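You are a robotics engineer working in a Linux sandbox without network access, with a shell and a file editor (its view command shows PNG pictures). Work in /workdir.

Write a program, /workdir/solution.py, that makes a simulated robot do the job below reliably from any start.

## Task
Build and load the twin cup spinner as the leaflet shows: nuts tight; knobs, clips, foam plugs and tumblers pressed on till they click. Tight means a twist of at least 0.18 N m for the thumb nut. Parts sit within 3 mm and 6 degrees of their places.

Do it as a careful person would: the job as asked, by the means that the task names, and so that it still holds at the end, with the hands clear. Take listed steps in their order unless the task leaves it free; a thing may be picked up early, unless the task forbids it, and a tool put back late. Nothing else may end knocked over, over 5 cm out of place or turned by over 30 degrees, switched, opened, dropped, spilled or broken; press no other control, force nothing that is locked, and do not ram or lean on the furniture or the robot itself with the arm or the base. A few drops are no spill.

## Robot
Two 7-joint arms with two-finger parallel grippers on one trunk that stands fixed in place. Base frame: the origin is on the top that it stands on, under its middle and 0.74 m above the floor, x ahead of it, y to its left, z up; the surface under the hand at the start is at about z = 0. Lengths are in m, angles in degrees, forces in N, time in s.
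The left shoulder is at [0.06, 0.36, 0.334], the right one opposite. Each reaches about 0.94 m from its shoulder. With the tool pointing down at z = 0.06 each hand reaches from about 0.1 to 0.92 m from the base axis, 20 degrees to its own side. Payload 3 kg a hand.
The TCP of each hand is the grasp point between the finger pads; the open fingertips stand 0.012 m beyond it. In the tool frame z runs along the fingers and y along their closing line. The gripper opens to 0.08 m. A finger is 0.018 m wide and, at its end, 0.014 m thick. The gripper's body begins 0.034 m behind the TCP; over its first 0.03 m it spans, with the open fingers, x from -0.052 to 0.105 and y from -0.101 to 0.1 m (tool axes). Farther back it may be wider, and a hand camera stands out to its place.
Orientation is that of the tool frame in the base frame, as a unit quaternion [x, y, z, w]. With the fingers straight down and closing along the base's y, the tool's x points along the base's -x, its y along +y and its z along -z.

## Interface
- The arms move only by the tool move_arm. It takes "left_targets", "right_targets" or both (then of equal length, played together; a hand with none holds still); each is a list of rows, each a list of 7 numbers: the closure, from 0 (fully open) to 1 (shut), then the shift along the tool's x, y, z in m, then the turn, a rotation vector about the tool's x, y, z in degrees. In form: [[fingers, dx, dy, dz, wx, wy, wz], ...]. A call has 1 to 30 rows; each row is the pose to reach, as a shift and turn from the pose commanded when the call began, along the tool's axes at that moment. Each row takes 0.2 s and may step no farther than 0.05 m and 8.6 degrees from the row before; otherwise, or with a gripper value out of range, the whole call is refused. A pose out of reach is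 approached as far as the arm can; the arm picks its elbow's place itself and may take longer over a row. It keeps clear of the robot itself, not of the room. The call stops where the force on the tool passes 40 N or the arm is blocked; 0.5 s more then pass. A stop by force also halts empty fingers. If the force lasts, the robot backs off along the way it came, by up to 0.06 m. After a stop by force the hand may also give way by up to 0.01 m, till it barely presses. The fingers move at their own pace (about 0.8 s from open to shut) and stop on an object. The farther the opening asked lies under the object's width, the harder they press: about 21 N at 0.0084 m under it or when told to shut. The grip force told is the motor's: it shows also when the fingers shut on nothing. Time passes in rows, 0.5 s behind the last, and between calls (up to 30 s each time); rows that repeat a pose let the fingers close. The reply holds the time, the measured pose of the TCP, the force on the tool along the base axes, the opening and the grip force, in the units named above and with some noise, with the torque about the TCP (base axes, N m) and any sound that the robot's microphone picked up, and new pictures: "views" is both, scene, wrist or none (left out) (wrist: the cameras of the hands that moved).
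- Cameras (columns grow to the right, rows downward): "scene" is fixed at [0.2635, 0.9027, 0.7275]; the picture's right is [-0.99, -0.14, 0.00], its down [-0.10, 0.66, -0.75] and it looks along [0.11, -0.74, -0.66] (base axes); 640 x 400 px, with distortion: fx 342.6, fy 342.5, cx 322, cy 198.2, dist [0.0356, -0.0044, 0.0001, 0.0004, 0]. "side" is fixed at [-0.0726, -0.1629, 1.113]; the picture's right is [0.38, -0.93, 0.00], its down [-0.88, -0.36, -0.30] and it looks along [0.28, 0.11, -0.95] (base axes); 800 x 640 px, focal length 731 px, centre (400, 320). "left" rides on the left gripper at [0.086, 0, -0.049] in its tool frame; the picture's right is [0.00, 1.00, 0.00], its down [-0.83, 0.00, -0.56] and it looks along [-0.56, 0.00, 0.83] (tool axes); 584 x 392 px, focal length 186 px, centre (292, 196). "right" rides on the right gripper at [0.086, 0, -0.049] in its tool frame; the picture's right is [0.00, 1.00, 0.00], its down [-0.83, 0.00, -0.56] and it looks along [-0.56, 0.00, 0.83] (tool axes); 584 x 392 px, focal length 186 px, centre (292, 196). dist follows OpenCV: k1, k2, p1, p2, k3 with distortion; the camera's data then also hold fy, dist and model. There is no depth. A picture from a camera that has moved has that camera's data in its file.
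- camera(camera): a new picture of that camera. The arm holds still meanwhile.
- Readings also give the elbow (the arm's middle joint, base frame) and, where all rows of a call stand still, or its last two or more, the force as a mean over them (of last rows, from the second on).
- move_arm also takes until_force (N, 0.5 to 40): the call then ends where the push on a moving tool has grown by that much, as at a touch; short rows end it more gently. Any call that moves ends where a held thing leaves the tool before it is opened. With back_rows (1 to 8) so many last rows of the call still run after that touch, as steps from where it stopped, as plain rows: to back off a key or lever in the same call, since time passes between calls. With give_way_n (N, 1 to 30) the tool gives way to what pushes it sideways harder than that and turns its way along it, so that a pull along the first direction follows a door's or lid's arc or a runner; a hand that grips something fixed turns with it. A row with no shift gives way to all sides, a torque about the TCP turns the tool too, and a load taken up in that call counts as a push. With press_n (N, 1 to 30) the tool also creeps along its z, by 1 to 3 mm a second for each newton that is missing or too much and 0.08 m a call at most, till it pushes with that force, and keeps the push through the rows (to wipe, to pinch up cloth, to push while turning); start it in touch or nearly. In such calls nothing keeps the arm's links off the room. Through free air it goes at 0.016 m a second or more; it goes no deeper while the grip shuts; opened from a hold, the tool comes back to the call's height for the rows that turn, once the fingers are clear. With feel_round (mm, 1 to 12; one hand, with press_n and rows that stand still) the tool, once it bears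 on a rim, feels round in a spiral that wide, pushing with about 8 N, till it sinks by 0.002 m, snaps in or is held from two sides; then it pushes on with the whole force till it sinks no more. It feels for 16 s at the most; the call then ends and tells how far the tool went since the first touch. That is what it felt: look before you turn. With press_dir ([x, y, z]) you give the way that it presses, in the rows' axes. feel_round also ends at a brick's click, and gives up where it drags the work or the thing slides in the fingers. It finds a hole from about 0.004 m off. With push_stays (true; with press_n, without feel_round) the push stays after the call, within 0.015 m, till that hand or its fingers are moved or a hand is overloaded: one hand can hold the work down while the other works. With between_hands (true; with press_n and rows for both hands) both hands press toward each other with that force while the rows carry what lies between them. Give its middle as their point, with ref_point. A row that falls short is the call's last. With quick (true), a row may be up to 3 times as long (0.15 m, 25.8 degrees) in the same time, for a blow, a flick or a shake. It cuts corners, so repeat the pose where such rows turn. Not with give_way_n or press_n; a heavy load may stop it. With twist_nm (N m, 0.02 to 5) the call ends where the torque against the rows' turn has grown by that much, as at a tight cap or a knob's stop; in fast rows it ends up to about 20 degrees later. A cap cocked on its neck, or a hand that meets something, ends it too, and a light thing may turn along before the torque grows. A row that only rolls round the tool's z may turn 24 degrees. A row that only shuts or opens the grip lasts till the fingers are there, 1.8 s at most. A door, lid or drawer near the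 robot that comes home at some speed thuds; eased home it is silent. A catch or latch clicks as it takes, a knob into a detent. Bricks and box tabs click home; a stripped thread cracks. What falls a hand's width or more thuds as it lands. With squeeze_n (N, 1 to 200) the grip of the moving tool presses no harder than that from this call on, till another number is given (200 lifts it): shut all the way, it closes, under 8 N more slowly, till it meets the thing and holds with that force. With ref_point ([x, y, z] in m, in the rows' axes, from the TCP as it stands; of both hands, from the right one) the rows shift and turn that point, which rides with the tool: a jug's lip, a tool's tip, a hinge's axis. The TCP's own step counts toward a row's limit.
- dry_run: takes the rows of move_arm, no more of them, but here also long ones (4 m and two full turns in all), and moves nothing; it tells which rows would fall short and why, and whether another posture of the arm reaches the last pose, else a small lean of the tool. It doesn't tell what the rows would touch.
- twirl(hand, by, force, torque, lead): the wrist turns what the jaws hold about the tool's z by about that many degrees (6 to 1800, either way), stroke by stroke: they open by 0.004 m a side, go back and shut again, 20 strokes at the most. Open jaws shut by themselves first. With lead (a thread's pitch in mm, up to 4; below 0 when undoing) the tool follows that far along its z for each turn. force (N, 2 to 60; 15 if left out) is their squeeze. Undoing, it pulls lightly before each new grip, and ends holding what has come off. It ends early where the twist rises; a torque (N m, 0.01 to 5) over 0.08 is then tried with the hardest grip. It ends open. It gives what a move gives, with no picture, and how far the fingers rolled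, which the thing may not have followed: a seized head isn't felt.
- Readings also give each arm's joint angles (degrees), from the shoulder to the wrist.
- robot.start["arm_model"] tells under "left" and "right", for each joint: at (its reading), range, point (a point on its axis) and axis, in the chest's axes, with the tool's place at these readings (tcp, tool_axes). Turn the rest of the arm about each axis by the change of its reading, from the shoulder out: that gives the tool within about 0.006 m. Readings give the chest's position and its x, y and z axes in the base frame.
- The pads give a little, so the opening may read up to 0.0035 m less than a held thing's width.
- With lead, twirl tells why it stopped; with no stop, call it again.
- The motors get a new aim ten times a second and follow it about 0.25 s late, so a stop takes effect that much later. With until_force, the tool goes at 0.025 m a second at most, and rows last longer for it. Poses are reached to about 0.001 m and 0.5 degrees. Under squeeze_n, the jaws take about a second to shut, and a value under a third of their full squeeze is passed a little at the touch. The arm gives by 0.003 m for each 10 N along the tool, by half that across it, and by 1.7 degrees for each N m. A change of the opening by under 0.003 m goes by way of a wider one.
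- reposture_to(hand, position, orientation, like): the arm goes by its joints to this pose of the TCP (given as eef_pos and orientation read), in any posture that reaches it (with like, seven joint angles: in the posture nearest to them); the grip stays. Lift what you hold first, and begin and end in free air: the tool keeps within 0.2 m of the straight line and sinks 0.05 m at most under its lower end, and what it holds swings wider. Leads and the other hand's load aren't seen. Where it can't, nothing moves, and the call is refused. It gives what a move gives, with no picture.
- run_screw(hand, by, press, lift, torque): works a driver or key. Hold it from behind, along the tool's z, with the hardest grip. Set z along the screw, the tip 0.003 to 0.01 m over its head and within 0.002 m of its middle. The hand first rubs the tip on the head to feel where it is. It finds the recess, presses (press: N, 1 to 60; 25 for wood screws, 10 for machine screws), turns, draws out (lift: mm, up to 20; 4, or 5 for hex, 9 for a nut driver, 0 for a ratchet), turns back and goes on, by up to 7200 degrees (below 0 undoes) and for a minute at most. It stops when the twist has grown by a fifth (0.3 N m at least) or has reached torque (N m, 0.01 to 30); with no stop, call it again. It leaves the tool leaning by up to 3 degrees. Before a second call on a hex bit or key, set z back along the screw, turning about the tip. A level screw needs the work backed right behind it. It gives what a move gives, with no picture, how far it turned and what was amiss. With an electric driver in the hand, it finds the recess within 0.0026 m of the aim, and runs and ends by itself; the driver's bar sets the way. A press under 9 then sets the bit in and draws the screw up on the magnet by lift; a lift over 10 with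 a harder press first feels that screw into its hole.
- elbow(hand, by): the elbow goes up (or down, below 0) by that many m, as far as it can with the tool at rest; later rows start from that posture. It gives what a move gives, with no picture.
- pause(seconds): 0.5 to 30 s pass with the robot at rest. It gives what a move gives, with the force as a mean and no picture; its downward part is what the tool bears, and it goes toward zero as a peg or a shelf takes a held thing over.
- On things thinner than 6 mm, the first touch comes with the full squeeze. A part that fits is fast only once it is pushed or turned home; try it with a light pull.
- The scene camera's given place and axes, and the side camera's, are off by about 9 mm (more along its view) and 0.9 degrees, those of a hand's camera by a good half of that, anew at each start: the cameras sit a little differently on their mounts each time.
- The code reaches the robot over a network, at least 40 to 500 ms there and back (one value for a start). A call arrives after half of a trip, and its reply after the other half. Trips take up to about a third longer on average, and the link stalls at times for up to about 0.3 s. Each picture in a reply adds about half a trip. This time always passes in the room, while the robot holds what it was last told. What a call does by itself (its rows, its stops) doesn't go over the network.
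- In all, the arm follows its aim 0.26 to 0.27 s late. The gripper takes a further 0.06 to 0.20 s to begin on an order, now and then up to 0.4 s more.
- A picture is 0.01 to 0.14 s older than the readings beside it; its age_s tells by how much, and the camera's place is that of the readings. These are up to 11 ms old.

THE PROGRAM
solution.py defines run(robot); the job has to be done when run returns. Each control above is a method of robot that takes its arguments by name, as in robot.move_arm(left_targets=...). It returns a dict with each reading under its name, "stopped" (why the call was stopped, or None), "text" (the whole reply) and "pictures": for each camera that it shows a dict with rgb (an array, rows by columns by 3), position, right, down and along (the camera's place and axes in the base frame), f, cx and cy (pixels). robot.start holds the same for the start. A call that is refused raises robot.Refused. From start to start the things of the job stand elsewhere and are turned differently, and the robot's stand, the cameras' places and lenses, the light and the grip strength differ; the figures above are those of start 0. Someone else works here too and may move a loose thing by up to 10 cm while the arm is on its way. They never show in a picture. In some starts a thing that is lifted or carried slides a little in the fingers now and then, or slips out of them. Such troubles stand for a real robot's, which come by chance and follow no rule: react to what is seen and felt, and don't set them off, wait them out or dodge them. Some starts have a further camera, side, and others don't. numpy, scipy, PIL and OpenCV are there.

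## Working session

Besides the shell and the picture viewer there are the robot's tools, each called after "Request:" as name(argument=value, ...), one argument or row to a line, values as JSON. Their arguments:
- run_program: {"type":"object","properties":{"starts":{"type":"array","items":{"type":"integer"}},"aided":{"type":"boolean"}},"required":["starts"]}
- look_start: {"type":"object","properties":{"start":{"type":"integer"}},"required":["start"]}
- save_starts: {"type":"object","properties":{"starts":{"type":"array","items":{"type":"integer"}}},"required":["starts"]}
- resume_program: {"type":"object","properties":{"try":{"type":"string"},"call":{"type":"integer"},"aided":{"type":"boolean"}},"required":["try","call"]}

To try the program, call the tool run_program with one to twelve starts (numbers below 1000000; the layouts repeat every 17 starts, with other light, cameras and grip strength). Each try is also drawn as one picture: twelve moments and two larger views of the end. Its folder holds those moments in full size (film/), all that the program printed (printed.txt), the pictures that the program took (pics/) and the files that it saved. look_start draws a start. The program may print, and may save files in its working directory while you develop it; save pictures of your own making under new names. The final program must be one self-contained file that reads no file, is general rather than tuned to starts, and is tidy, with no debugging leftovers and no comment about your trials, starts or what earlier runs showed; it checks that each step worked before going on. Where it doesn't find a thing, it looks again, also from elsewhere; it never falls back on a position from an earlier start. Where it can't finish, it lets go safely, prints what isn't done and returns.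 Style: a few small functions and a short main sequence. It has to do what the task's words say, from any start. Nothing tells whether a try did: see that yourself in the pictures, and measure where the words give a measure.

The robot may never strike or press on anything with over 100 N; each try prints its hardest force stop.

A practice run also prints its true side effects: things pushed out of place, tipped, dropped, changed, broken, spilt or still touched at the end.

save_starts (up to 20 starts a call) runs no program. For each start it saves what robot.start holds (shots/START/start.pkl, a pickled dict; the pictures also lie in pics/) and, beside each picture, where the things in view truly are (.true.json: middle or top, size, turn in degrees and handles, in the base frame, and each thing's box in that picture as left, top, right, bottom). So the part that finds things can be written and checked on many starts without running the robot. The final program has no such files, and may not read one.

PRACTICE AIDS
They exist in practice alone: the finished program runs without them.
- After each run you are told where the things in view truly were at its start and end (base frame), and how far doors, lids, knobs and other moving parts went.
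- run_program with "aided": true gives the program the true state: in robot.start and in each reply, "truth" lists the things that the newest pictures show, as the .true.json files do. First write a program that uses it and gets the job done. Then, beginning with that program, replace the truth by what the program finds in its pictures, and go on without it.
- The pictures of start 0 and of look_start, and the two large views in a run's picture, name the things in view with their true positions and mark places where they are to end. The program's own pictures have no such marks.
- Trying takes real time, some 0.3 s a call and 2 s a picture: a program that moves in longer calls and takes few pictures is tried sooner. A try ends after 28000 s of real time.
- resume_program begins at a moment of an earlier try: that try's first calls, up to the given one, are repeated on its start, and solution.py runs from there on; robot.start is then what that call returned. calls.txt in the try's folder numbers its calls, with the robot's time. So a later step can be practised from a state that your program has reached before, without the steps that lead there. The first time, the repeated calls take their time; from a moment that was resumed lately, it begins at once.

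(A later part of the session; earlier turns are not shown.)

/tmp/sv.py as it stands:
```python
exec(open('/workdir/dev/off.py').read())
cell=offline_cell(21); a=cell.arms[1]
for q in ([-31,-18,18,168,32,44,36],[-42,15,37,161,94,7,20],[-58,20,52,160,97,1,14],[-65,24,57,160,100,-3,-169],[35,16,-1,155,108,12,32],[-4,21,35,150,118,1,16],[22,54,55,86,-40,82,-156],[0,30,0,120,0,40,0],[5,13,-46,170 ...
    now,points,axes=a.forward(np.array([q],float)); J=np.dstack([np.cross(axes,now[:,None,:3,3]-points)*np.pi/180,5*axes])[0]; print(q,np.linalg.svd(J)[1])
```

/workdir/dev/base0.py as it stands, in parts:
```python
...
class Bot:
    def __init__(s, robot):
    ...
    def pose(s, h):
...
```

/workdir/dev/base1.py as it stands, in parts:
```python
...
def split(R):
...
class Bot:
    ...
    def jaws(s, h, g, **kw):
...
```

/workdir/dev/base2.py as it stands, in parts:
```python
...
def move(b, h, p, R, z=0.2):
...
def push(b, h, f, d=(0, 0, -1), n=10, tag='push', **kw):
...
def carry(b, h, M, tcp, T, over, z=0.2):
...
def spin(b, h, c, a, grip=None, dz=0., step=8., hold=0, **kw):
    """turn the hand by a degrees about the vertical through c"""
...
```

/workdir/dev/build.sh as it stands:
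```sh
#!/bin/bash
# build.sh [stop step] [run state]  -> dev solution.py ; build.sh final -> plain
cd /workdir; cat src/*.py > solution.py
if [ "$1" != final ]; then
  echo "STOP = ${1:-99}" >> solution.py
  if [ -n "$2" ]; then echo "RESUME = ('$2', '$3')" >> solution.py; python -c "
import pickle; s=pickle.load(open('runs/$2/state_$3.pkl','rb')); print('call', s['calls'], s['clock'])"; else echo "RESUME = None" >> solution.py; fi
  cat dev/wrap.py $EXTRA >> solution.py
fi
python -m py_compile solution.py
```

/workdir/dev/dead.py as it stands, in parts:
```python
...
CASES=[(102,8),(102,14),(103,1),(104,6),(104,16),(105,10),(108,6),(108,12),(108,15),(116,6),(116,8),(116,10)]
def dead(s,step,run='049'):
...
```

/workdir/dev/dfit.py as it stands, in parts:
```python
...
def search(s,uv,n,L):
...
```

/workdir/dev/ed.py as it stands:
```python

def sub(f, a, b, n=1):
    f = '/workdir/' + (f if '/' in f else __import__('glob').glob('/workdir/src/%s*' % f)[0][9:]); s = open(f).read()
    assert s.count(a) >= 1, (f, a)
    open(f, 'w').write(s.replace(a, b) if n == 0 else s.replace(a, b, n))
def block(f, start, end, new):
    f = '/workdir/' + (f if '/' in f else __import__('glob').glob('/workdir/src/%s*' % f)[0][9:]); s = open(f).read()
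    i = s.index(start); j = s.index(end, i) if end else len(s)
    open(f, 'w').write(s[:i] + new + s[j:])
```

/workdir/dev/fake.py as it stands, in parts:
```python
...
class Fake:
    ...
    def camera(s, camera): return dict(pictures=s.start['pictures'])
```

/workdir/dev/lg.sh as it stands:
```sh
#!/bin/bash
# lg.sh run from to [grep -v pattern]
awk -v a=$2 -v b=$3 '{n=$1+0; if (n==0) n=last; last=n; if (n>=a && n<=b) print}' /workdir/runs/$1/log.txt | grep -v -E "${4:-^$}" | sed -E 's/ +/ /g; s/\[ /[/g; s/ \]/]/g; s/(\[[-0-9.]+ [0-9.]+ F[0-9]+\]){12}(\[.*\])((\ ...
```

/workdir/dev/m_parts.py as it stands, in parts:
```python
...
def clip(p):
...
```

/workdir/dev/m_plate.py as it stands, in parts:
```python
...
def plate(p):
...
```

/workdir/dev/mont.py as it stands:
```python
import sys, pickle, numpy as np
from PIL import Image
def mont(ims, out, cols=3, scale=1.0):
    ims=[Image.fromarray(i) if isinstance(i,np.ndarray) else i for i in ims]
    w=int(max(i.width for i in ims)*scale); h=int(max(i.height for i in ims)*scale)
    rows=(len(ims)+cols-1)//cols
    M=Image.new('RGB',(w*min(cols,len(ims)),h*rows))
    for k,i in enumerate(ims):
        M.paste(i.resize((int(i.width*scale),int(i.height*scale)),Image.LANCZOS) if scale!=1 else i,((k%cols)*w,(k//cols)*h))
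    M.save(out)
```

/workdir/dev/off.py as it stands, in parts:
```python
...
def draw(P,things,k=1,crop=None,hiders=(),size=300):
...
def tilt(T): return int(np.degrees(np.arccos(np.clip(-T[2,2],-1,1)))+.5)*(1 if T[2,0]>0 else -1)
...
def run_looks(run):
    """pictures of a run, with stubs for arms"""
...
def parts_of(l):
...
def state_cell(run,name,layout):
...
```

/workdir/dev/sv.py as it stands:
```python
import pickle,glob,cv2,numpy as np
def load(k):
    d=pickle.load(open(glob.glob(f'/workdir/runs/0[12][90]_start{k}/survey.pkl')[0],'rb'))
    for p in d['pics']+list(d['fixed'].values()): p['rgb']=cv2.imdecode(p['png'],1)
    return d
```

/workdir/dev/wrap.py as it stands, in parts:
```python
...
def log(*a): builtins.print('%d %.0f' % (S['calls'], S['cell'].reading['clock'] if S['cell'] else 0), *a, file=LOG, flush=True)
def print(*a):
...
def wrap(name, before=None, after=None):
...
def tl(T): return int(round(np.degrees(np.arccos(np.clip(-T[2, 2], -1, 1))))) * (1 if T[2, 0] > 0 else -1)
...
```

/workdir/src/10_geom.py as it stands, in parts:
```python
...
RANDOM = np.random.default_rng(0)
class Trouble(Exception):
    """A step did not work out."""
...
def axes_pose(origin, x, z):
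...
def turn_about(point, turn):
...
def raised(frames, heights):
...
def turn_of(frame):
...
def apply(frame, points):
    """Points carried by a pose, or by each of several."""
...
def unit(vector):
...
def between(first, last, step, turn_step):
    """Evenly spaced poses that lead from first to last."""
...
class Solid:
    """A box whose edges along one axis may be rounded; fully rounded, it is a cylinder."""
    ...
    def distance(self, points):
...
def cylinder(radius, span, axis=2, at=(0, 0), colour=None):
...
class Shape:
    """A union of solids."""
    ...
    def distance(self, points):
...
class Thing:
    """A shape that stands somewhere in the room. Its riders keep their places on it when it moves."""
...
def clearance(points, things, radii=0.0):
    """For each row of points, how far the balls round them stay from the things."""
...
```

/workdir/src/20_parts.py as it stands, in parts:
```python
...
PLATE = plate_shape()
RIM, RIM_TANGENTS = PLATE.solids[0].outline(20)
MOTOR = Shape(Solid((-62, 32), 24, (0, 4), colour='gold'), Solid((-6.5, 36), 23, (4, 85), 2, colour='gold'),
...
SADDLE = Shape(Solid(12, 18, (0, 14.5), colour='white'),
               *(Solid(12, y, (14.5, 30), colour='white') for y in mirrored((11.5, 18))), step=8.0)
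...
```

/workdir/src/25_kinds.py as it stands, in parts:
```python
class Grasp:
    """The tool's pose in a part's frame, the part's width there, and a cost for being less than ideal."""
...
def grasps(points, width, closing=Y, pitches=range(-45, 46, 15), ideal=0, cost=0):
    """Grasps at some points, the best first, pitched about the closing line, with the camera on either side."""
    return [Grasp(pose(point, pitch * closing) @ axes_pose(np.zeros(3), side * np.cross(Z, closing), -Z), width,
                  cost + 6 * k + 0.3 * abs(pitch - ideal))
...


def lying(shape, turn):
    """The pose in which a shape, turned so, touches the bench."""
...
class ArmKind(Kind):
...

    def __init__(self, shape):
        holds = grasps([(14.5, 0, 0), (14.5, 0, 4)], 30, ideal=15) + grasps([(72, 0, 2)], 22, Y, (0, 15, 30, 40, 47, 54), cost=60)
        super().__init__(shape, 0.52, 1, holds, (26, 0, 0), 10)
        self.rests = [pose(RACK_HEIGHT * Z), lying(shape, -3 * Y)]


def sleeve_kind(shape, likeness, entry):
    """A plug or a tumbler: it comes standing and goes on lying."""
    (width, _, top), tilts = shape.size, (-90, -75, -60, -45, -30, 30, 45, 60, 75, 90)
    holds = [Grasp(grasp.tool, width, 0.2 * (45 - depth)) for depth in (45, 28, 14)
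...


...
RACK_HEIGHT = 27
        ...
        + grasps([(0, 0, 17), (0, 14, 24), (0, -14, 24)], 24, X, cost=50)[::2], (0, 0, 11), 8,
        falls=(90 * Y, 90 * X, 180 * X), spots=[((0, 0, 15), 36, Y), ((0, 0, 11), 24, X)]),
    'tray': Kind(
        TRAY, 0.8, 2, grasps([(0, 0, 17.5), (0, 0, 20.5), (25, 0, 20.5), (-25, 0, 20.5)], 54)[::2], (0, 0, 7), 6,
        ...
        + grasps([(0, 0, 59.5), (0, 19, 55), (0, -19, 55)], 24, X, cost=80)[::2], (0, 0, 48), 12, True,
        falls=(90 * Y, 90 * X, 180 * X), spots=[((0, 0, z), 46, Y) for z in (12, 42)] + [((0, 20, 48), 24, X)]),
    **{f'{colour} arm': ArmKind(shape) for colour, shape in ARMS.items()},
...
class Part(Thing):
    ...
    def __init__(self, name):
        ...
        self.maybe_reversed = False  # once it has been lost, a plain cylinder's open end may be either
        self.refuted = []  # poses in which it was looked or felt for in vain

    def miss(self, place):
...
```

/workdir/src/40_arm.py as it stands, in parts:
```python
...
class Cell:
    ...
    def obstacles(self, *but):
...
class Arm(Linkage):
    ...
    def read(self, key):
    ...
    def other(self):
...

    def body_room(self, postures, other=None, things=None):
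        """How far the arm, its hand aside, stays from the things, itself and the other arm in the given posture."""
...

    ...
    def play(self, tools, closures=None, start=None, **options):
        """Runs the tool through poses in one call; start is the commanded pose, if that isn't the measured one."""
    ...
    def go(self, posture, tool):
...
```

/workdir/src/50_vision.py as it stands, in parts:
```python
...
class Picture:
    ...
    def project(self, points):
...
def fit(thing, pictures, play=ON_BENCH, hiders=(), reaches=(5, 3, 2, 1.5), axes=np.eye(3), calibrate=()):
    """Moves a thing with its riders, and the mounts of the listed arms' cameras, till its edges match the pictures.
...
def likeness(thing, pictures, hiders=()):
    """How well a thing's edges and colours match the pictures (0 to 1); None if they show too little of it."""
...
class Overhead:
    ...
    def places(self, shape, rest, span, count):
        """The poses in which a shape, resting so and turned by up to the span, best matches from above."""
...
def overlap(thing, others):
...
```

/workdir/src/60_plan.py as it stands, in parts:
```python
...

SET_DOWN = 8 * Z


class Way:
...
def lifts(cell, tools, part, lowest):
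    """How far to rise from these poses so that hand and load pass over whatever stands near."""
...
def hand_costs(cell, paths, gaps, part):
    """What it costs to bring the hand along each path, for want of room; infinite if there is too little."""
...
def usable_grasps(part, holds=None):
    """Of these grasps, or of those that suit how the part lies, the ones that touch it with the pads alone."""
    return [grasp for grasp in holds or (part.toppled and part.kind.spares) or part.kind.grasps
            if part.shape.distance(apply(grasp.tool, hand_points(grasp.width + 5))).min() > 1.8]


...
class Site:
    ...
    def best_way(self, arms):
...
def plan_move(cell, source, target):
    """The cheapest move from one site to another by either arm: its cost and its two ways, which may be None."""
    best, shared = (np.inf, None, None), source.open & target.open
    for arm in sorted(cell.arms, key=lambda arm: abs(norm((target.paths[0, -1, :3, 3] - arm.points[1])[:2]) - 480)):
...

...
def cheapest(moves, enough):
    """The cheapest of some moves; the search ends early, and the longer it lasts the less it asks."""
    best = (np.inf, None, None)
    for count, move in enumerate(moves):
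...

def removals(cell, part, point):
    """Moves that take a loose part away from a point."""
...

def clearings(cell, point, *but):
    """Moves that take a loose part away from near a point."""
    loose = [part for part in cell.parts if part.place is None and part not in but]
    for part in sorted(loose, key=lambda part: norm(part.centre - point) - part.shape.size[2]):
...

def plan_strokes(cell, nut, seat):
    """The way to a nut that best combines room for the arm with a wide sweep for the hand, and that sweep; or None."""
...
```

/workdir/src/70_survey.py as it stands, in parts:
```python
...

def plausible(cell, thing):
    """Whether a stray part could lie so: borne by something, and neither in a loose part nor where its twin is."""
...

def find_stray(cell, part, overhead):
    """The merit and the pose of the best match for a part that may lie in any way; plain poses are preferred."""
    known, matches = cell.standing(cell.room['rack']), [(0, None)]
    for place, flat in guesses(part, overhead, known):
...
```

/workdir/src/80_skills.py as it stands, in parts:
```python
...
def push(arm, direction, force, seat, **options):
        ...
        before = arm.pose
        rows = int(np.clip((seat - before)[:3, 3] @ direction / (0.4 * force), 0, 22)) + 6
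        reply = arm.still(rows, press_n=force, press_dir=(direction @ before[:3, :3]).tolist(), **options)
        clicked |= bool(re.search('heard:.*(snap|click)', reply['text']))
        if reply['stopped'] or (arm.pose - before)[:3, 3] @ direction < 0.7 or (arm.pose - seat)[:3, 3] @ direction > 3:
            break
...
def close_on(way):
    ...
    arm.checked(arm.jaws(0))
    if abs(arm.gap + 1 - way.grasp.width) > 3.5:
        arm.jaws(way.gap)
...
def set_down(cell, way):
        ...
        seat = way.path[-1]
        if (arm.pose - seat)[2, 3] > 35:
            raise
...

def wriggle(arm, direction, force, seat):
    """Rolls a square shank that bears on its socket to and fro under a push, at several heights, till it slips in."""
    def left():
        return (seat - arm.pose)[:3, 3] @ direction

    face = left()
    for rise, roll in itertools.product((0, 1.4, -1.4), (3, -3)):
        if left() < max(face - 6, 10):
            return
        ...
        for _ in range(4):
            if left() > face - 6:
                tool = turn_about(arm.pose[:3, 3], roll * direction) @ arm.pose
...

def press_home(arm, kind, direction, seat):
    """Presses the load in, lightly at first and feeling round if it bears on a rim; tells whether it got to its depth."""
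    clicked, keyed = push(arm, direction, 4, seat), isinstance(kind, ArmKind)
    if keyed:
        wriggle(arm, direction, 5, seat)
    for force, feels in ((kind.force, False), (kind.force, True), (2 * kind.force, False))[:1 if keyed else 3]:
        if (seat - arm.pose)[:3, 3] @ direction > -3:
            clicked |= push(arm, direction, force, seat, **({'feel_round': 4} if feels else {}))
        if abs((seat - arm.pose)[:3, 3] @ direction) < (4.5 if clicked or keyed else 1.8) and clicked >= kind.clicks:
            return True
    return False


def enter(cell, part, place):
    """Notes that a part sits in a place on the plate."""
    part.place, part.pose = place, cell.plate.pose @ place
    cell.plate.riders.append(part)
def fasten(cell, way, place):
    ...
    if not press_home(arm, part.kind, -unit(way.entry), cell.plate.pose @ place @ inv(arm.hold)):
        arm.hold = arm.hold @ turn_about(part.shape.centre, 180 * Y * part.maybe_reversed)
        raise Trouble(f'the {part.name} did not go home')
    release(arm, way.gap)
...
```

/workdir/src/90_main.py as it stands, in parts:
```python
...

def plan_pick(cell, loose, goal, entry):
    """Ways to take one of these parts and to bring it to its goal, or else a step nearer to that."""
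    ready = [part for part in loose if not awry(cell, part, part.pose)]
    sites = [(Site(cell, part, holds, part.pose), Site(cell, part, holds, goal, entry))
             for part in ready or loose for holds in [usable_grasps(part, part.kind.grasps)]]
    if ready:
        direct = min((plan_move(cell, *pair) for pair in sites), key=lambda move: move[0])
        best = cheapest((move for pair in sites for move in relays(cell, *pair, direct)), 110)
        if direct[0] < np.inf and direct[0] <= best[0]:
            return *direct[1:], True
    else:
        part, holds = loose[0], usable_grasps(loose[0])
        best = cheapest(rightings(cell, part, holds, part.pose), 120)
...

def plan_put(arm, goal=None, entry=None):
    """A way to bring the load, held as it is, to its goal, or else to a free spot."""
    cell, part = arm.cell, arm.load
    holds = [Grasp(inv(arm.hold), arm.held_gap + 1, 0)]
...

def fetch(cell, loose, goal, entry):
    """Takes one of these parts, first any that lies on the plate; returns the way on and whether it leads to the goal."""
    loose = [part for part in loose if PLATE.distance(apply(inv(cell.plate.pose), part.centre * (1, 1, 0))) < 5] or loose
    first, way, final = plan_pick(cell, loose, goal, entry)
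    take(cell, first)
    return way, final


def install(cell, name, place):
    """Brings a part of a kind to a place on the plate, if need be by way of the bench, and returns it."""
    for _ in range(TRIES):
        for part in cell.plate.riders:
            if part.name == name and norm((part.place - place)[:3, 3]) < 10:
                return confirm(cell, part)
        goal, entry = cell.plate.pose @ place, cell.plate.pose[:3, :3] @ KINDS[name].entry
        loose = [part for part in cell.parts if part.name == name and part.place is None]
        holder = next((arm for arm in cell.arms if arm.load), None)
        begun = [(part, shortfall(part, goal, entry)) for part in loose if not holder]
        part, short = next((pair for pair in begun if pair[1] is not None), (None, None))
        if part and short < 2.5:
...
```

```bash
cd /workdir; cat > /tmp/g2.py <<'E'
import re,glob,collections,numpy as np
gaps=collections.defaultdict(list); seqs=collections.defaultdict(list)
for f in glob.glob('runs/04[0-9]*/log.txt')+glob.glob('runs/05*/log.txt')+glob.glob('runs/036*/log.txt'):
    cur=None; m0=None
    for l in open(f):
        m=re.search(r' take (.*?) (left|right) .* width (\d+)',l)
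        if m: cur=(m[1].split()[-1],int(m[3]))
        m=re.search(r'taken gap ([\d.]+)',l)
        if m and cur: gaps[cur].append(float(m[1]))
        m=re.search(r' (mount|push_on) (.*?) (left|right) ',l)
        if m: m0=[m[2].split()[-1],[]]
        m=re.search(r' push (\d+) (\{.*\})? ?left (\S+)',l)
        if m and m0 and m[1]!='3': m0[1].append((int(m[1]),bool(m[2]),float(m[3]),'CLICK' in l))
        if m0 and ('mounted' in l or 'did not go home' in l): seqs[m0[0]].append(('mounted' in l,m0[1],f[5:17])); m0=None
for k,v in sorted(gaps.items()): print(k,len(v),np.percentile(v,(0,5,50,95,100)).round(1))
for k,v in seqs.items():
    ok=[s for o,s,f in v if o]; print(k,'ok',len(ok),'fail',len(v)-len(ok),'first left',np.percentile([s[0][2] for s in ok],(0,10,50,90,100)).round(1),'last',np.percentile([s[-1][2] for s in ok],(0,50,100)))
    if k!='arm':
        for o,s,f in [e for e in v if e[0] and len(e[1])>2][:7]: print('    ',f,[(a,'f'*b,c) for a,b,c,d in s])
E
python /tmp/g2.py
```

```text
('arm', 22) 28 [20.3 20.3 20.7 21.1 21.3]
('arm', 30) 89 [28.3 28.6 29.  29.3 29.3]
('bridge', 46) 50 [45.6 45.6 45.9 46.1 46.3]
('clip', 24) 10 [23.2 23.2 23.5 23.7 23.7]
('clip', 46) 49 [44.6 45.4 45.6 46.  46. ]
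('knob', 21) 109 [17.2 17.5 20.5 21.1 23.5]
('motor', 44) 14 [43.6 43.6 43.8 44.2 44.5]
('motor', 48) 87 [47.5 47.7 47.9 48.2 48.4]
('nut', 25) 129 [23.8 24.1 24.8 25.5 27.5]
('plug', 46) 83 [44.3 44.8 45.4 45.8 46.6]
('saddle', 24) 15 [23.4 23.5 23.7 23.8 23.8]
('saddle', 36) 65 [35.1 35.3 35.6 35.8 35.9]
('tray', 54) 92 [52.8 52.9 53.3 53.6 55. ]
('tumbler', 53) 54 [52.3 52.6 53.3 53.8 54.1]
motor ok 77 fail 0 first left [-0.4 -0.1  0.1  0.2 12.6] last [-0.4  0.   1. ]
     040_start68/ [(4, '', 4.2), (8, '', 4.1), (8, 'f', 0.8)]
     040_start84/ [(4, '', 3.3), (8, '', 2.6), (8, 'f', 0.4)]
     040_start74/ [(4, '', 12.6), (8, '', 11.9), (8, 'f', 0.2)]
bridge ok 36 fail 0 first left [-0.3 -0.3 -0.   0.2  0.3] last [-0.4 -0.   0.2]
nut ok 100 fail 6 first left [0.  0.2 0.4 0.7 4.3] last [0.  0.4 1.4]
     049_start108 [(4, '', 3.9), (4, '', 3.9), (4, 'f', 2.0), (8, '', 1.4)]
     049_start102 [(4, '', 4.3), (4, '', 4.3), (4, 'f', 0.8)]
knob ok 64 fail 15 first left [-0.3  0.   0.2  0.4  8. ] last [-0.3  0.2  0.5]
saddle ok 61 fail 0 first left [-1.  -0.3  0.   0.1  0.3] last [-1.   0.   0.3]
tray ok 59 fail 3 first left [-0.6 -0.2  0.   0.3  2.8] last [-1.   0.   1.1]
arm ok 50 fail 54 first left [-1.2 -0.1 20.2 21.6 22.1] last [-1.1  0.4  2. ]
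clip ok 36 fail 0 first left [-0.9 -0.   0.2  5.8 35.8] last [-0.9  0.2  1.6]
     040_start77/ [(4, '', 6.2), (12, '', 5.7), (12, 'f', 0.1)]
     050_start133 [(4, '', 5.8), (12, '', 5.6), (12, 'f', 0.1)]
     050_start125 [(4, '', 5.9), (12, '', 5.7), (12, 'f', 0.1)]
     050_start125 [(4, '', 5.8), (12, '', 5.7), (12, 'f', -0.3)]
plug ok 37 fail 10 first left [-1.4 -0.9  0.2  1.2 64.8] last [-1.5  0.1  1.2]
     049_start105 [(4, '', 64.8), (12, '', 64.3), (12, 'f', -0.8)]
tumbler ok 33 fail 6 first left [-1.6 -1.   0.4  1.3  2.3] last [-1.6  0.3  2.3]
```

```bash
cd /workdir; rm -rf src_050; cp -r src src_050; python - <<'E'
exec(open('dev/ed.py').read())
# grasps
sub('25', '''    return [Grasp(pose(point, pitch * closing) @ axes_pose(np.zeros(3), side * np.cross(Z, closing), -Z), width,''',
'''    up = X if closing[2] else Z
    return [Grasp(pose(point, pitch * closing) @ axes_pose(np.zeros(3), side * np.cross(up, closing), -up), width,''')
block('25', "    def __init__(self, shape):\n        holds = grasps([(14.5", "\n\ndef sleeve_kind", '''    def __init__(self, shape):
        holds = grasps([(14.5, 0, 0), (14.5, 0, 4)], 30, ideal=15)
        holds += grasps([(72, 0, 2)], 22, Y, (0, 15, 30, 40, 47, 54), cost=60)
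        super().__init__(shape, 0.52, 1, holds, (26, 0, 0), 10)
        self.rests = [pose(RACK_HEIGHT * Z), lying(shape, -3 * Y)]
        self.spares = holds + grasps([(x, 0, z) for z in (2, 7) for x in (-8, -30, 40, -50, 60)], 22, cost=30)
''')
sub('25', "spots=[((0, 0, 15), 36, Y), ((0, 0, 11), 24, X)])", "spots=[((0, 0, 15), 36, Y), ((0, 0, 11), 24, X), ((0, 10, 15), 30, Z)])")
sub('25', "falls=(90 * Y, 90 * X, 180 * X), spots=[((0, 0, z), 46, Y) for z in (12, 42)] + [((0, 20, 48), 24, X)]),",
 "falls=(90 * Y, 90 * X, 180 * X),\n        spots=[((0, 0, 12), 46, Y), ((0, 0, 42), 46, Y), ((0, 20, 48), 24, X), ((0, 0, 49.5), 7, Z)]),")
sub('25', "        self.refuted = []", "        self.balked = False  # whether it has failed to go in\n        self.refuted = []")
# planning
sub('60', "holds or (part.toppled and part.kind.spares) or part.kind.grasps", "holds or (part.kind.spares if part.toppled else part.kind.grasps)")
block('60', "def removals(", "\n\ndef clearings", '''def removals(cell, part, point, holds=None):
    """Moves that take a loose part away from a point."""
    return set_asides(cell, part, usable_grasps(part, holds), part.pose, lambda place: norm(place[:3, 3] - point) > 200
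                      and awry(cell, part, place) <= awry(cell, part, part.pose))
''')
sub('60', "def plan_strokes(", '''def detours(cell, part, target):
    """Sorts of moves that may help when a part can't go straight to its target, the most promising first."""
    holds, reachable = usable_grasps(part, part.kind.spares), target.best_way(cell.arms)
    if awry(cell, part, part.pose):
        yield rightings(cell, part, holds, part.pose)
        yield shiftings(cell, part, holds)
    elif reachable:
        yield removals(cell, part, part.centre, holds)
    yield clearings(cell, part.centre if reachable else target.seats[0, :3, 3], part)


def escapes(cell, part):
    """Shifts along which a part could be drawn to where there is more room for a hand."""
    shifts = np.vstack([spin(Z, np.arange(0, 360, 22.5)) @ (length * cell.plate.pose[:3, 0]) for length in (30, 70)])
    points, standing = apply(raised(part.pose, 4), part.shape.skin), cell.standing(part)
    swept = np.hstack([points + share * shifts[:, None] for share in (0.3, 0.6, 1)])
    shifts = shifts[clearance(swept, standing) > min(clearance(points[None], standing)[0], 0) - 2]
    above = part.centre + 50 * Z + shifts[:, None]
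    room = clearance(above, [thing for thing in cell.obstacles(part) if thing.name != 'bench'], 100) if len(shifts) else []
    return shifts[np.argsort(room)[:-7:-1]]


def plan_rub(cell, part, shifts):
    """The arm, posture and path for drawing the shut fingertips over a part's top, along the first shift that works."""
    points = apply(part.pose, part.shape.skin)
    tops = points[points[:, 2] > points[:, 2].max() - 1.5]
    tops = tops[np.argsort(norm(tops - part.centre, axis=1))][::len(tops) // 8 + 1]
    touches = list(itertools.product(tops, range(0, 360, 20), (0, -20, 20, -40)))
    tools = np.array([pose(top, yaw * Z) @ pose(turn=(180 - pitch) * Y) @ pose((-7 * np.sign(pitch), 0, -13))
                      for top, yaw, pitch in touches])
    costs = np.array([norm(top - part.centre) + abs(pitch) for top, _, pitch in touches])
    heights = lifts(cell, tools, part, np.inf)
    for shift in shifts:
        paths = np.stack([raised(tools, height) for height in (heights, heights / 2, 22, 0)]
                         + [pose(share * shift) @ tools for share in (0.3, 0.6, 1)], 1)
        total = costs + hand_costs(cell, paths, np.zeros(len(paths)), part) + 15 * abs(tools[:, :3, 0] @ unit(shift))
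        paths, total = paths[np.isfinite(total)], total[np.isfinite(total)]
        ways = [(cost, arm, posture, paths[k]) for arm in cell.arms if len(paths)
                for cost, posture, k in zip(*arm.ways(paths, total, np.arange(len(paths))))]
        if ways:
            return min(ways, key=lambda way: way[0])[1:]
    raise Trouble(f'no finger gets to the {part.name}')


def plan_strokes(''')
block('70', "def plausible(", "\n\ndef find_stray", '''def plausible(cell, part, place):
    """Whether a stray part could lie so: borne by something, and in nothing but what it may be pushed onto."""
    points, standing = apply(place, part.shape.skin)[None], cell.standing()
    solid = [cell.plate, *cell.loose()] + (cell.plate.riders if part.kind.entry[2] else [])
    lowest, twins = points[..., 2].min(), [other for other in standing if other.name == part.name]
    sunk = lowest < 3 and clearance(points[points[..., 2] < 3][None] * (1, 1, 0) + 3.5 * Z, [cell.plate])[0] < -3
    return (min(lowest, clearance(points, standing)[0]) < 3.5 and min(lowest, clearance(points, solid)[0]) > -4.1
            and not sunk and not overlap(Thing(part.name, part.shape, place), twins))
''')
sub('70', "plausible(cell, thing)", "plausible(cell, part, thing.pose)")
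sub('80', "abs(arm.gap + 1 - way.grasp.width) > 3.5", "abs(arm.gap + 0.5 - way.grasp.width) > 2")
sub('80', "if (arm.pose - seat)[2, 3] > 35:", "if (arm.pose - seat)[2, 3] > 35 and arm.misses < 4:")
block('80', "def press_home(", "\n\ndef enter", '''def press_home(arm, kind, direction, seat):
    """Presses the load in, lightly at first and feeling round if it bears on a rim; tells whether it got to its depth."""
    clicked, keyed = push(arm, direction, 4, seat), isinstance(kind, ArmKind)
    if keyed:
        wriggle(arm, direction, 5, seat)
    stages = (kind.force, np.inf, {}), (kind.force, np.inf, {'feel_round': 4}), (2 * kind.force, 6, {})
    for force, within, options in stages[:1 if keyed else 3]:
        if -3 < arm.short_of(seat, direction) < within:
            clicked |= push(arm, direction, force, seat, **options)
        least, most = (-8, 4.5) if clicked or keyed else (-1.8, 1.8)
        if least < arm.short_of(seat, direction) < most and clicked >= kind.clicks:
            return True
    return False
''')
sub('40', "    def body_room(", '''    def short_of(self, tool, direction):
        """How far the tool has still to go, along a direction, to get to a pose."""
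        return (tool - self.pose)[:3, 3] @ direction

    def body_room(''')
sub('80', '''    def left():
        return (seat - arm.pose)[:3, 3] @ direction

    face = left()
''', "    face = arm.short_of(seat, direction)\n")
sub('80', "if left() < max(face - 6, 10)", "if arm.short_of(seat, direction) < max(face - 6, 10)")
sub('80', "if left() > face - 6", "if arm.short_of(seat, direction) > face - 6")
sub('80', "np.clip((seat - before)[:3, 3] @ direction / (0.4 * force), 0, 22)", "np.clip(arm.short_of(seat, direction) / (0.4 * force), 0, 22)")
sub('80', "(arm.pose - before)[:3, 3] @ direction < 0.7 or (arm.pose - seat)[:3, 3] @ direction > 3", "arm.short_of(before, direction) > -0.7 or arm.short_of(seat, direction) < -3")
sub('80', "        arm.hold = arm.hold @ turn_about(part.shape.centre, 180 * Y * part.maybe_reversed)\n", "        arm.hold, part.balked = arm.hold @ turn_about(part.shape.centre, 180 * Y * part.maybe_reversed), True\n")
sub('80', "def wriggle(", '''def rub(cell, part, shifts):
    """Draws or rolls a part along one of these shifts with a light touch of the fingertips, and finds it anew."""
    arm, posture, path = plan_rub(cell, part, shifts)
    arm.jaws(1)
    arm.go(posture, path[0])
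    descend(arm, raised(path[3], 6))
    push(arm, -Z, 4, path[3])
    here, part.astray = arm.pose, True
    arm.play(between(here, raised(path[-1], (here - path[-1])[2, 3]), 3, 5), until_force=12,
             press_n=4, press_dir=(-Z @ here[:3, :3]).tolist())
    shift = (arm.pose - here)[:3, 3] * (1, 1, 0)
    part.pose, arm.trail = pose(shift / 2) @ part.pose, [pose(shift) @ path[0]]
    back_out(arm)
    seek(cell, part)


def wriggle(''')
block('90', "def plan_pick(", "\n\ndef plan_put", '''def plan_pick(cell, loose, goal, entry):
    """Ways to take one of these parts and to put it down, and whether that is at its goal or only a step nearer."""
    sites = [(Site(cell, part, holds, part.pose), Site(cell, part, holds, goal, entry))
             for part in loose for holds in [usable_grasps(part, part.kind.grasps)]]
    ready = [pair for part, pair in zip(loose, sites) if not awry(cell, part, part.pose)]
    direct = min((plan_move(cell, *pair) for pair in ready), key=lambda move: move[0], default=NO_MOVE)
    relay = cheapest((move for pair in ready for move in relays(cell, *pair, direct)), 110)
    if direct[1] and direct[0] <= relay[0]:
        return *direct[1:], True
    rest = (cheapest(moves, 140) for part, (_, target) in zip(loose, sites) for moves in detours(cell, part, target))
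    return *next((move for move in itertools.chain([relay], rest) if move[1]), NO_MOVE)[1:], False
''')
sub('60', "SET_DOWN = 8 * Z\n", "SET_DOWN = 8 * Z\nNO_MOVE = (np.inf, None, None)  # a move is its cost, the way to take a part and the way to put it\n")
sub('60', "best, shared = (np.inf, None, None), source", "best, shared = NO_MOVE, source")
sub('60', '''the less it asks."""
    best = (np.inf, None, None)''', '''the less it asks."""
    best = NO_MOVE''')
sub('60', "by either arm: its cost and its two ways, which may be None.", "by either arm.")
block('90', "def fetch(", "\n\ndef install", '''def fetch(cell, loose, goal, entry):
    """Takes one of these parts, first any that lies on the plate; returns the way on and whether it leads to the goal.

    A collar arm whose square shank did not go in is rolled on first; a part that no hand can take is drawn out."""
    loose = [part for part in loose if PLATE.distance(apply(inv(cell.plate.pose), part.centre * (1, 1, 0))) < 5] or loose
    part = RANDOM.choice(loose)
    if part.balked and isinstance(part.kind, ArmKind):
        part.balked = False
        rub(cell, part, [15 * np.cross(Z, part.pose[:3, 0])])
    first, way, final = plan_pick(cell, loose, goal, entry)
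    if not first:
        try:
            rub(cell, part, escapes(cell, part))
        except Trouble:
            part.miss(part.pose)
        raise Trouble(f'no hand could bring the {part.name} to its place')
    take(cell, first)
    return way, final
''')
E
cat > /tmp/g3.py <<'E'
import sys; sel=eval(sys.argv[1]); sys.argv=['x','y']
exec(open('/workdir/dev/dead.py').read())
for s,step in CASES[sel]:
    cell,loose,goal,entry=dead(s,step); t0=time.time(); out=[]
    for p in loose:
        p.astray=True; ok=plausible(cell,p,p.pose); out.append('plausible %s'%ok)
        if not ok and p.name=='knob': p.pose=raised(p.pose,7)
        p.astray=False
    for _ in range(6 if ok or p.name=='knob' else 0):
        a,b,final=plan_pick(cell,loose,goal,entry)
        if not a:
            part=RANDOM.choice(loose)
            try: arm,q,path=plan_rub(cell,part,escapes(cell,part)); sh=(path[-1]-path[3])[:3,3]; out.append('RUB %s %s tilt %d'%(arm.name[0],sh.round(),tilt(path[0]))); part.pose=pose(sh)@part.pose; continue
            except Trouble as t: out.append('NONE'); break
        a.part.pose=b.place; out.append('%s %s%d w%d %d/%d>%d'%(a.part.name,a.arm.name[0],a.cost+b.cost,a.grasp.width,tilt(a.path[0]),tilt(b.path[0]),np.degrees(np.arccos(b.place[2,2].clip(-1,1)))))
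        if final: out.append('DONE'); break
    print(s,step,'%ds'%(time.time()-t0),' | '.join(out),flush=True)
E
export OMP_NUM_THREADS=1; (timeout 400 python /tmp/g3.py "slice(0,None,2)" > /tmp/o1 2>&1 &  timeout 400 python /tmp/g3.py "slice(1,None,2)" > /tmp/o2 2>&1; wait); cat /tmp/o1 /tmp/o2
```

```text
102 8 0s plausible False | knob r58 w21 15/15>0 | DONE
103 1 4s plausible True | plausible True | knob l19 w21 15/15>0 | motor l170 w44 -45/-45>0 | motor l7 w48 15/15>0 | DONE
104 16 3s plausible True | RUB l [-4. 70.  0.] tilt -20 | clip l68 w7 0/0>90 | clip r61 w46 -23/68>0 | clip l9 w46 -15/-15>0 | clip r171 w24 45/45>0 | DONE
108 6 0s plausible False
108 15 1s plausible True | plausible True | clip l59 w7 -15/-15>90 | clip l57 w46 -22/68>0 | clip l23 w46 15/15>0 | DONE
116 8 2s plausible False | RUB r [-34.  61.   0.] tilt 20 | knob r43 w21 45/-26>0 | knob l21 w21 15/15>0 | DONE
102 14 1s plausible True | RUB r [-34. -61.   0.] tilt 0 | pink arm l63 w22 -3/-1>1 | pink arm r31 w30 31/30>0 | DONE
104 6 1s plausible True | RUB r [-30.  63.   0.] tilt 40 | nut l43 w25 -18/-18>0 | DONE
105 10 4s plausible True | clip l46 w7 0/0>90 | RUB r [-22.  66.   0.] tilt 0 | saddle r38 w30 45/-26>90 | saddle r52 w36 45/-26>0 | saddle l17 w36 15/15>0 | DONE
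108 12 0s plausible False
116 6 0s plausible False
116 10 1s plausible True | saddle l58 w30 45/-26>90 | saddle l56 w36 -23/49>0 | saddle l6 w36 -15/-15>0 | saddle l33 w36 15/15>0 | DONE
```

```bash
cd /workdir; python - <<'E'
exec(open('dev/ed.py').read())
block('70', "def plausible(", "\n\ndef find_stray", '''def plausible(cell, part, place):
    """Whether a stray part could lie so: borne by something, and in nothing but what it may be pushed onto."""
    points, standing = apply(place, part.shape.skin)[None], cell.standing()
    solid = [Thing('slab', SLAB, cell.plate.pose), *cell.loose()] + (cell.plate.riders if part.kind.entry[2] else [])
    lowest, twins = points[..., 2].min(), [other for other in standing if other.name == part.name]
    return (min(lowest, clearance(points, standing)[0]) < 3.5 and min(lowest, clearance(points, solid)[0]) > -4.1
            and not overlap(Thing(part.name, part.shape, place), twins))
''')
sub('20', "RIM, RIM_T", "SLAB = Shape(Solid(190, 100, (-20, 7)))  # the plate with the bench under it\nRIM, RIM_T")
E
cat >> dev/wrap.py <<'E'
wrap('plan_rub', None, lambda c, o, cell, p, sh: log('rub', p.name, o[0].name, 'tilt', tl(o[2][0]), 'at', o[2][3][:3, 3] - p.centre, 'by', (o[2][-1] - o[2][3])[:3, 3], 'from', p.centre))
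E
cat > /tmp/sc1.py <<'E'

def free_corners(cell):
    for name in ('knob', 'nut', 'clip', 'saddle', 'tray', 'motor'):
        part = next(p for p in cell.parts if p.name == name)
        try: rub(cell, part, escapes(cell, part))
        except Trouble as t: print('rub failed', name, t); recover(cell); part.astray = False
    part = next(p for p in cell.parts if p.name == 'pink arm')
    carry(cell, *cheapest(set_asides(cell, part, usable_grasps(part), part.pose, lambda place: True), 100))
    for k in range(4):
        shank = apply(part.pose, np.array([(-80., 0, 0)]))[0]; ax = part.pose[:3, 0]
        pic = view(cell.arms, shank + 105 * Z - 75 * ax, shank + 30 * ax); log('SHANK', pic and pic.project(shank[None]))
        if pic: u, v = pic.project(shank[None])[0].astype(int); cv2.imwrite('shank%d.png' % k, cv2.resize(pic.rgb[max(v - 45, 0):v + 45, u - 45:u + 45, ::-1], (300, 300), interpolation=cv2.INTER_CUBIC))
        if k < 3: rub(cell, part, [15 * np.cross(Z, ax)])
    raise KeyboardInterrupt
E
EXTRA=/tmp/sc1.py dev/build.sh
```

```text
(no output)
```

Request:
run_program(
  starts=[3],
  aided=true,
)

```text
start 3: the program ran to its end; ended at 539 s after 273 calls; force stops 0; side effects: none; picture: runs/051_start3/film.png
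truly, at the start (base frame, m): spinner base plate middle [0.371, -0.203, 0.01], turned -98.0 degrees; support bridge middle [0.277, 0.191, 0.021], turned -91.0 degrees; spinner motor middle [0.185, 0.054, 0.048], turned -109.0 degrees; bearing saddle middle [0.45, 0.175, 0.015], turned -90.0 degrees; drip tray middle [0.262, -0.502, 0.008], turned -96.0 degrees; pink collar arm middle [0.478, -0.553, 0.027], turned 159.0 degrees; spinner motor middle [0.329, 0.082, 0.048], turned -91.0 degrees; bearing saddle middle [0.56, 0.145, 0.015], turned -79.0 degrees; drip tray middle [0.356, -0.533, 0.008], turned -94.0 degrees; green collar arm middle [0.532, -0.573, 0.027], turned -21.0 degrees; speed knob middle [0.422, 0.027, 0.009], turned -87.0 degrees; keeper clip middle [0.478, 0.044, 0.027], turned -84.0 degrees; pink foam plug middle [0.208, -0.621, 0.064], turned -111.0 degrees; black skinny tumbler middle [0.318, -0.725, 0.065], turned -101.0 degrees; speed knob middle [0.413, 0.068, 0.009], turned -106.0 degrees; keeper clip middle [0.475, 0.094, 0.027], turned -84.0 degrees
truly, at the end (base frame, m): spinner base plate middle [0.358, -0.203, 0.01], turned -94.0 degrees; support bridge middle [0.277, 0.191, 0.021], turned -91.0 degrees; spinner motor middle [0.187, 0.08, 0.048], turned -108.0 degrees; bearing saddle middle [0.45, 0.175, 0.015], turned -90.0 degrees; drip tray middle [0.262, -0.502, 0.008], turned -96.0 degrees; pink collar arm middle [0.459, -0.474, 0.014], turned 174.0 degrees; spinner motor middle [0.329, 0.082, 0.048], turned -91.0 degrees; bearing saddle middle [0.613, 0.191, 0.015], turned -79.0 degrees; drip tray middle [0.363, -0.528, 0.008], turned -94.0 degrees; green collar arm middle [0.532, -0.573, 0.027], turned -21.0 degrees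; speed knob middle [0.422, 0.027, 0.009], turned -87.0 degrees; keeper clip middle [0.478, 0.044, 0.027], turned -84.0 degrees; pink foam plug middle [0.208, -0.621, 0.064], turned -111.0 degrees; black skinny tumbler middle [0.318, -0.725, 0.065], turned -101.0 degrees; speed knob middle [0.405, 0.091, 0.009], turned -105.0 degrees; keeper clip middle [0.489, 0.119, 0.027], turned -85.0 degrees
step 0 cpu 86 MB 335 |
```

```bash
cd /workdir; W=170 dev/lg.sh 051_start3 80 300 '<|stray|spot|hold|REPOS' | sed 's/; the commanded.*//' | tail -48; python - <<'E'
import cv2,numpy as np,glob
cv2.imwrite('v/a.png',np.hstack([cv2.imread(f) for f in sorted(glob.glob('runs/051_start3/shank*.png'))]))
E
```

```text
80 141 push 4 left -0.8 side [0.1 -0.7 0.] F [-0.3 -0.1 3.2] T [-6. -1. -2.] 
82 145 seek knob [407.9 81.2 9.]
91 157 found [404.9 91.2 9.] [0. 0. 0.2] true[0.1 -0.2 0.0]
91 157 rub nut right tilt 0 at [0. 0. 23.1] by [26.8 -13.6 0.] from [385.2 145.9 10.2]
101 185 push 4 left -1.2 side [-0.3 0.8 0.] F [1.2 -1.6 6.4] T [0. -2. 0.] 
103 189 seek nut [398.6 139.4 10.2]
111 198 found [412.6 131.9 10.2] [0. 0. 1.2] 
111 198 rub clip left tilt 0 at [0. 0. 39.5] by [13.6 26.8 0.] from [475.1 93.2 26.5]
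120 224 push 4 left -0.9 side [1.5 0.6 0.] F [-1.1 -0.6 3.9] T [1. -2. 2.] 
122 228 seek clip [482.1 105.8 26.5]
131 238 found [489.3 119.5 26.5] [0. 0. 94.9] true[-0.3 -0.5 0.5]
131 238 rub saddle left tilt 0 at [-11.2 -2.8 28.] by [53.1 45.6 0.] from [559.9 144.9 15.]
137 261 push 4 left -0.9 side [-1. -0. 0.] F [-0.6 -0.2 2.7] T [-0. 2. -4.] 
139 268 seek saddle [586.3 167.9 15.]
148 280 found [468.7 36.9 19.] [-5.5 89.9 5.5] 
148 280 rub tray right tilt 20 at [-26.5 2.9 22.6] by [22.8 19.5 0.] from [355.4 -533.1 8.]
159 312 push 4 left -0.4 side [0.1 1.8 0.] F [1. 0.5 4.3] T [1. -1. 1.] 
161 316 seek tray [367.8 -523.5 8.]
171 329 found [363.2 -527.8 8.] [0. 0. 85.7] true[-0.2 -0.2 0.0]
171 329 rub motor right tilt 0 at [-2.7 -10.9 61.] by [2.3 29.9 0.] from [184.3 55.6 48.]
177 351 push 4 left -0.5 side [0.5 0.2 0.] F [2.7 -0.4 6.] T [-3. -2. -1.] 
179 354 seek motor [185.6 70.1 48.]
187 364 found [187.4 81. 48.] [-0. -0. -108.5] true[-0.4 -1.0 0.0]
187 364 take pink arm right cost 35 tilt 0 gap 38 width 22 at [72. 0. 2.]
197 389 taken gap 20.4 grip 30.2 F [-0.1 -0.2 -0.8] slid [2.2 0. 1.6]
197 389 set_down pink arm right cost 84 tilt -1 gap 29 width 22 at [72. 0. 2.] [427.2 -473. 14.8]
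205 405 push 3 left 4.2 side [0.9 0.7 0.] F [-0.2 0.5 2.6] T [-1. 13. 3.] 
210 411 SHANK [[301.2 128.7]]
210 411 rub pink arm right tilt 0 at [6.1 -10.7 26.6] by [15. -1.1 0.] from [426.3 -474.4 14.8]
215 425 push 4 left 0.6 side [-0.1 0.2 0.] F [-0.4 -1.5 3.5] T [-6. 1. 1.] 
217 429 seek pink arm [433.5 -475. 14.8]
229 445 found [431.5 -473.9 14.3] [-2.5 -2.3 -95.1] true[0.5 0.9 0.7]
231 456 SHANK [[291.4 127.3]]
231 456 rub pink arm right tilt 0 at [-4.2 -9.4 28.1] by [14.9 -1.3 0.] from [431.5 -473.9 14.3]
240 477 push 4 left -0.4 side [1.3 0.5 0.] F [-0.7 -1.4 3.6] T [-2. 1. 1.] 
242 481 seek pink arm [439.3 -475.1 14.3]
251 491 found [452.1 -475.2 14.3] [-2.4 -2.3 -93.1] true[-0.1 0.2 -0.3]
253 499 SHANK [[279.4 130.8]]
253 499 rub pink arm right tilt 20 at [-6. -9.5 29.8] by [15. -0.8 0.] from [452.1 -475.2 14.3]
259 515 push 4 left 0.6 side [-0.7 0.3 0.] F [1.6 -0.1 3.5] T [-1. -1. 1.] 
261 518 seek pink arm [459.4 -475. 14.3]
270 529 found [458.8 -474.5 14.3] [-2.4 -2.3 -93.1] true[0.2 0.5 -0.3]
273 539 SHANK [[289.6 127.7]]
```

View /workdir/v/a.png

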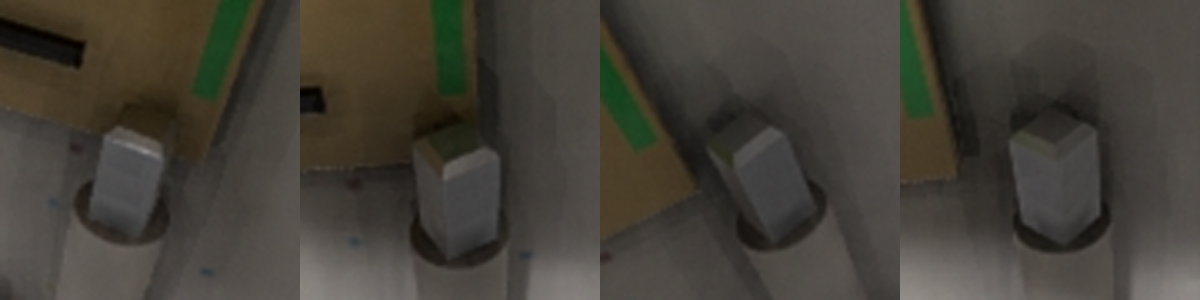

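```bash
cd /workdir; W=170 dev/lg.sh 051_start3 139 148; cat > /tmp/g4.py <<'E'
exec(open('/workdir/dev/off.py').read())
run='051_start3'; P,arms,L=run_looks(run); cell=state_cell(run,'00',3)
cs=[c for c in L if c>139][:4]; l=L[cs[0]]; cell.plate.pose=l['plate']; cell.parts=parts_of(l); part=[p for p in cell.parts if p.astray][0]; pics=[P[c] for c in cs]
t=Thing('saddle',SADDLE,pose((613,191,0),turn_of(part.pose))); known=cell.standing(cell.room['rack'])
print('true fit',fit(t,pics,hiders=known),t.centre,likeness(t,pics,known),[likeness(t,[p],known) for p in pics],plausible(cell,part,t.pose),[p.camera[:3,3].round() for p in pics])
views=lambda *a:pics; ov=look_near(cell,part.centre*(1,1,0),3)
print([p[:2,3].round() for p in ov.places(SADDLE,np.eye(4),360,8)])
ims=[draw(p,[t],crop=70,size=300) for p in pics]
SHANK=Shape(Solid((-83.5,-63),6,6,colour='steel'),cylinder(11,(-63,-40),0),step=4.0)
for c in (210,231,253,273):
    part=[p for p in parts_of(L[c]) if p.name=='pink arm'][0]; R=[]
    for roll in range(-45,45,10):
        s=Thing('s',SHANK,part.pose@pose(turn=roll*X)); f=fit(s,[P[c]],(2,2,1,5,0,0),reaches=(4,2.5,1.5),axes=part.pose[:3,:3]); R.append((round(f,2),round(turn_of(inv(part.pose)@s.pose)[0]),s))
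    print(c,[(float(a),b) for a,b,_ in R]); ims.append(draw(P[c],[max(R,key=lambda r:r[0])[2]],crop=30,size=300))
mont(ims,'/workdir/v/a.png',4)
E
OMP_NUM_THREADS=1 python /tmp/g4.py
```

```text
139 268 seek saddle [586.3 167.9 15.]
148 280 astray ['saddle']
148 280 stray 0.93 (array([468.7, 36.9, 19.]), array([-5.5, 89.9, 5.5]))
148 280 found [468.7 36.9 19.] [-5.5 89.9 5.5] 
148 280 rub tray right tilt 20 at [-26.5 2.9 22.6] by [22.8 19.5 0.] from [355.4 -533.1 8.]
true fit 0.7196728519240567 [612.71 190.86  15.  ] 0.41116316847474127 [np.float64(0.5504836650981139), np.float64(0.343788249526776), np.float64(0.42025137994969985), np.float64(0.3299281512365483)] True [array([594., 166., 269.]), array([648., 269., 251.]), array([489., 107., 252.]), array([689.,  85., 249.])]
[array([375., 191.]), array([612., 191.]), array([423., 134.]), array([615., 191.]), array([513.,  59.]), array([372., 194.]), array([366., 191.]), array([417.,  95.])]
210 [(0.27, -46), (0.28, -37), (0.26, -25), (0.28, -15), (0.3, -7), (0.31, 0), (0.4, 13), (0.35, 19), (0.33, 31)]
231 [(0.6, -39), (0.6, -33), (0.6, -28), (0.58, -26), (0.56, -23), (0.42, 10), (0.49, 22), (0.54, 30), (0.56, 37)]
253 [(0.54, -41), (0.73, -19), (0.75, -17), (0.75, -16), (0.75, -15), (0.54, 7), (0.53, 12), (0.52, 25), (0.53, 31)]
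273 [(0.72, -46), (0.71, -42), (0.67, -36), (0.54, -25), (0.47, -16), (0.47, 18), (0.59, 31), (0.68, 37), (0.72, 41)]
```

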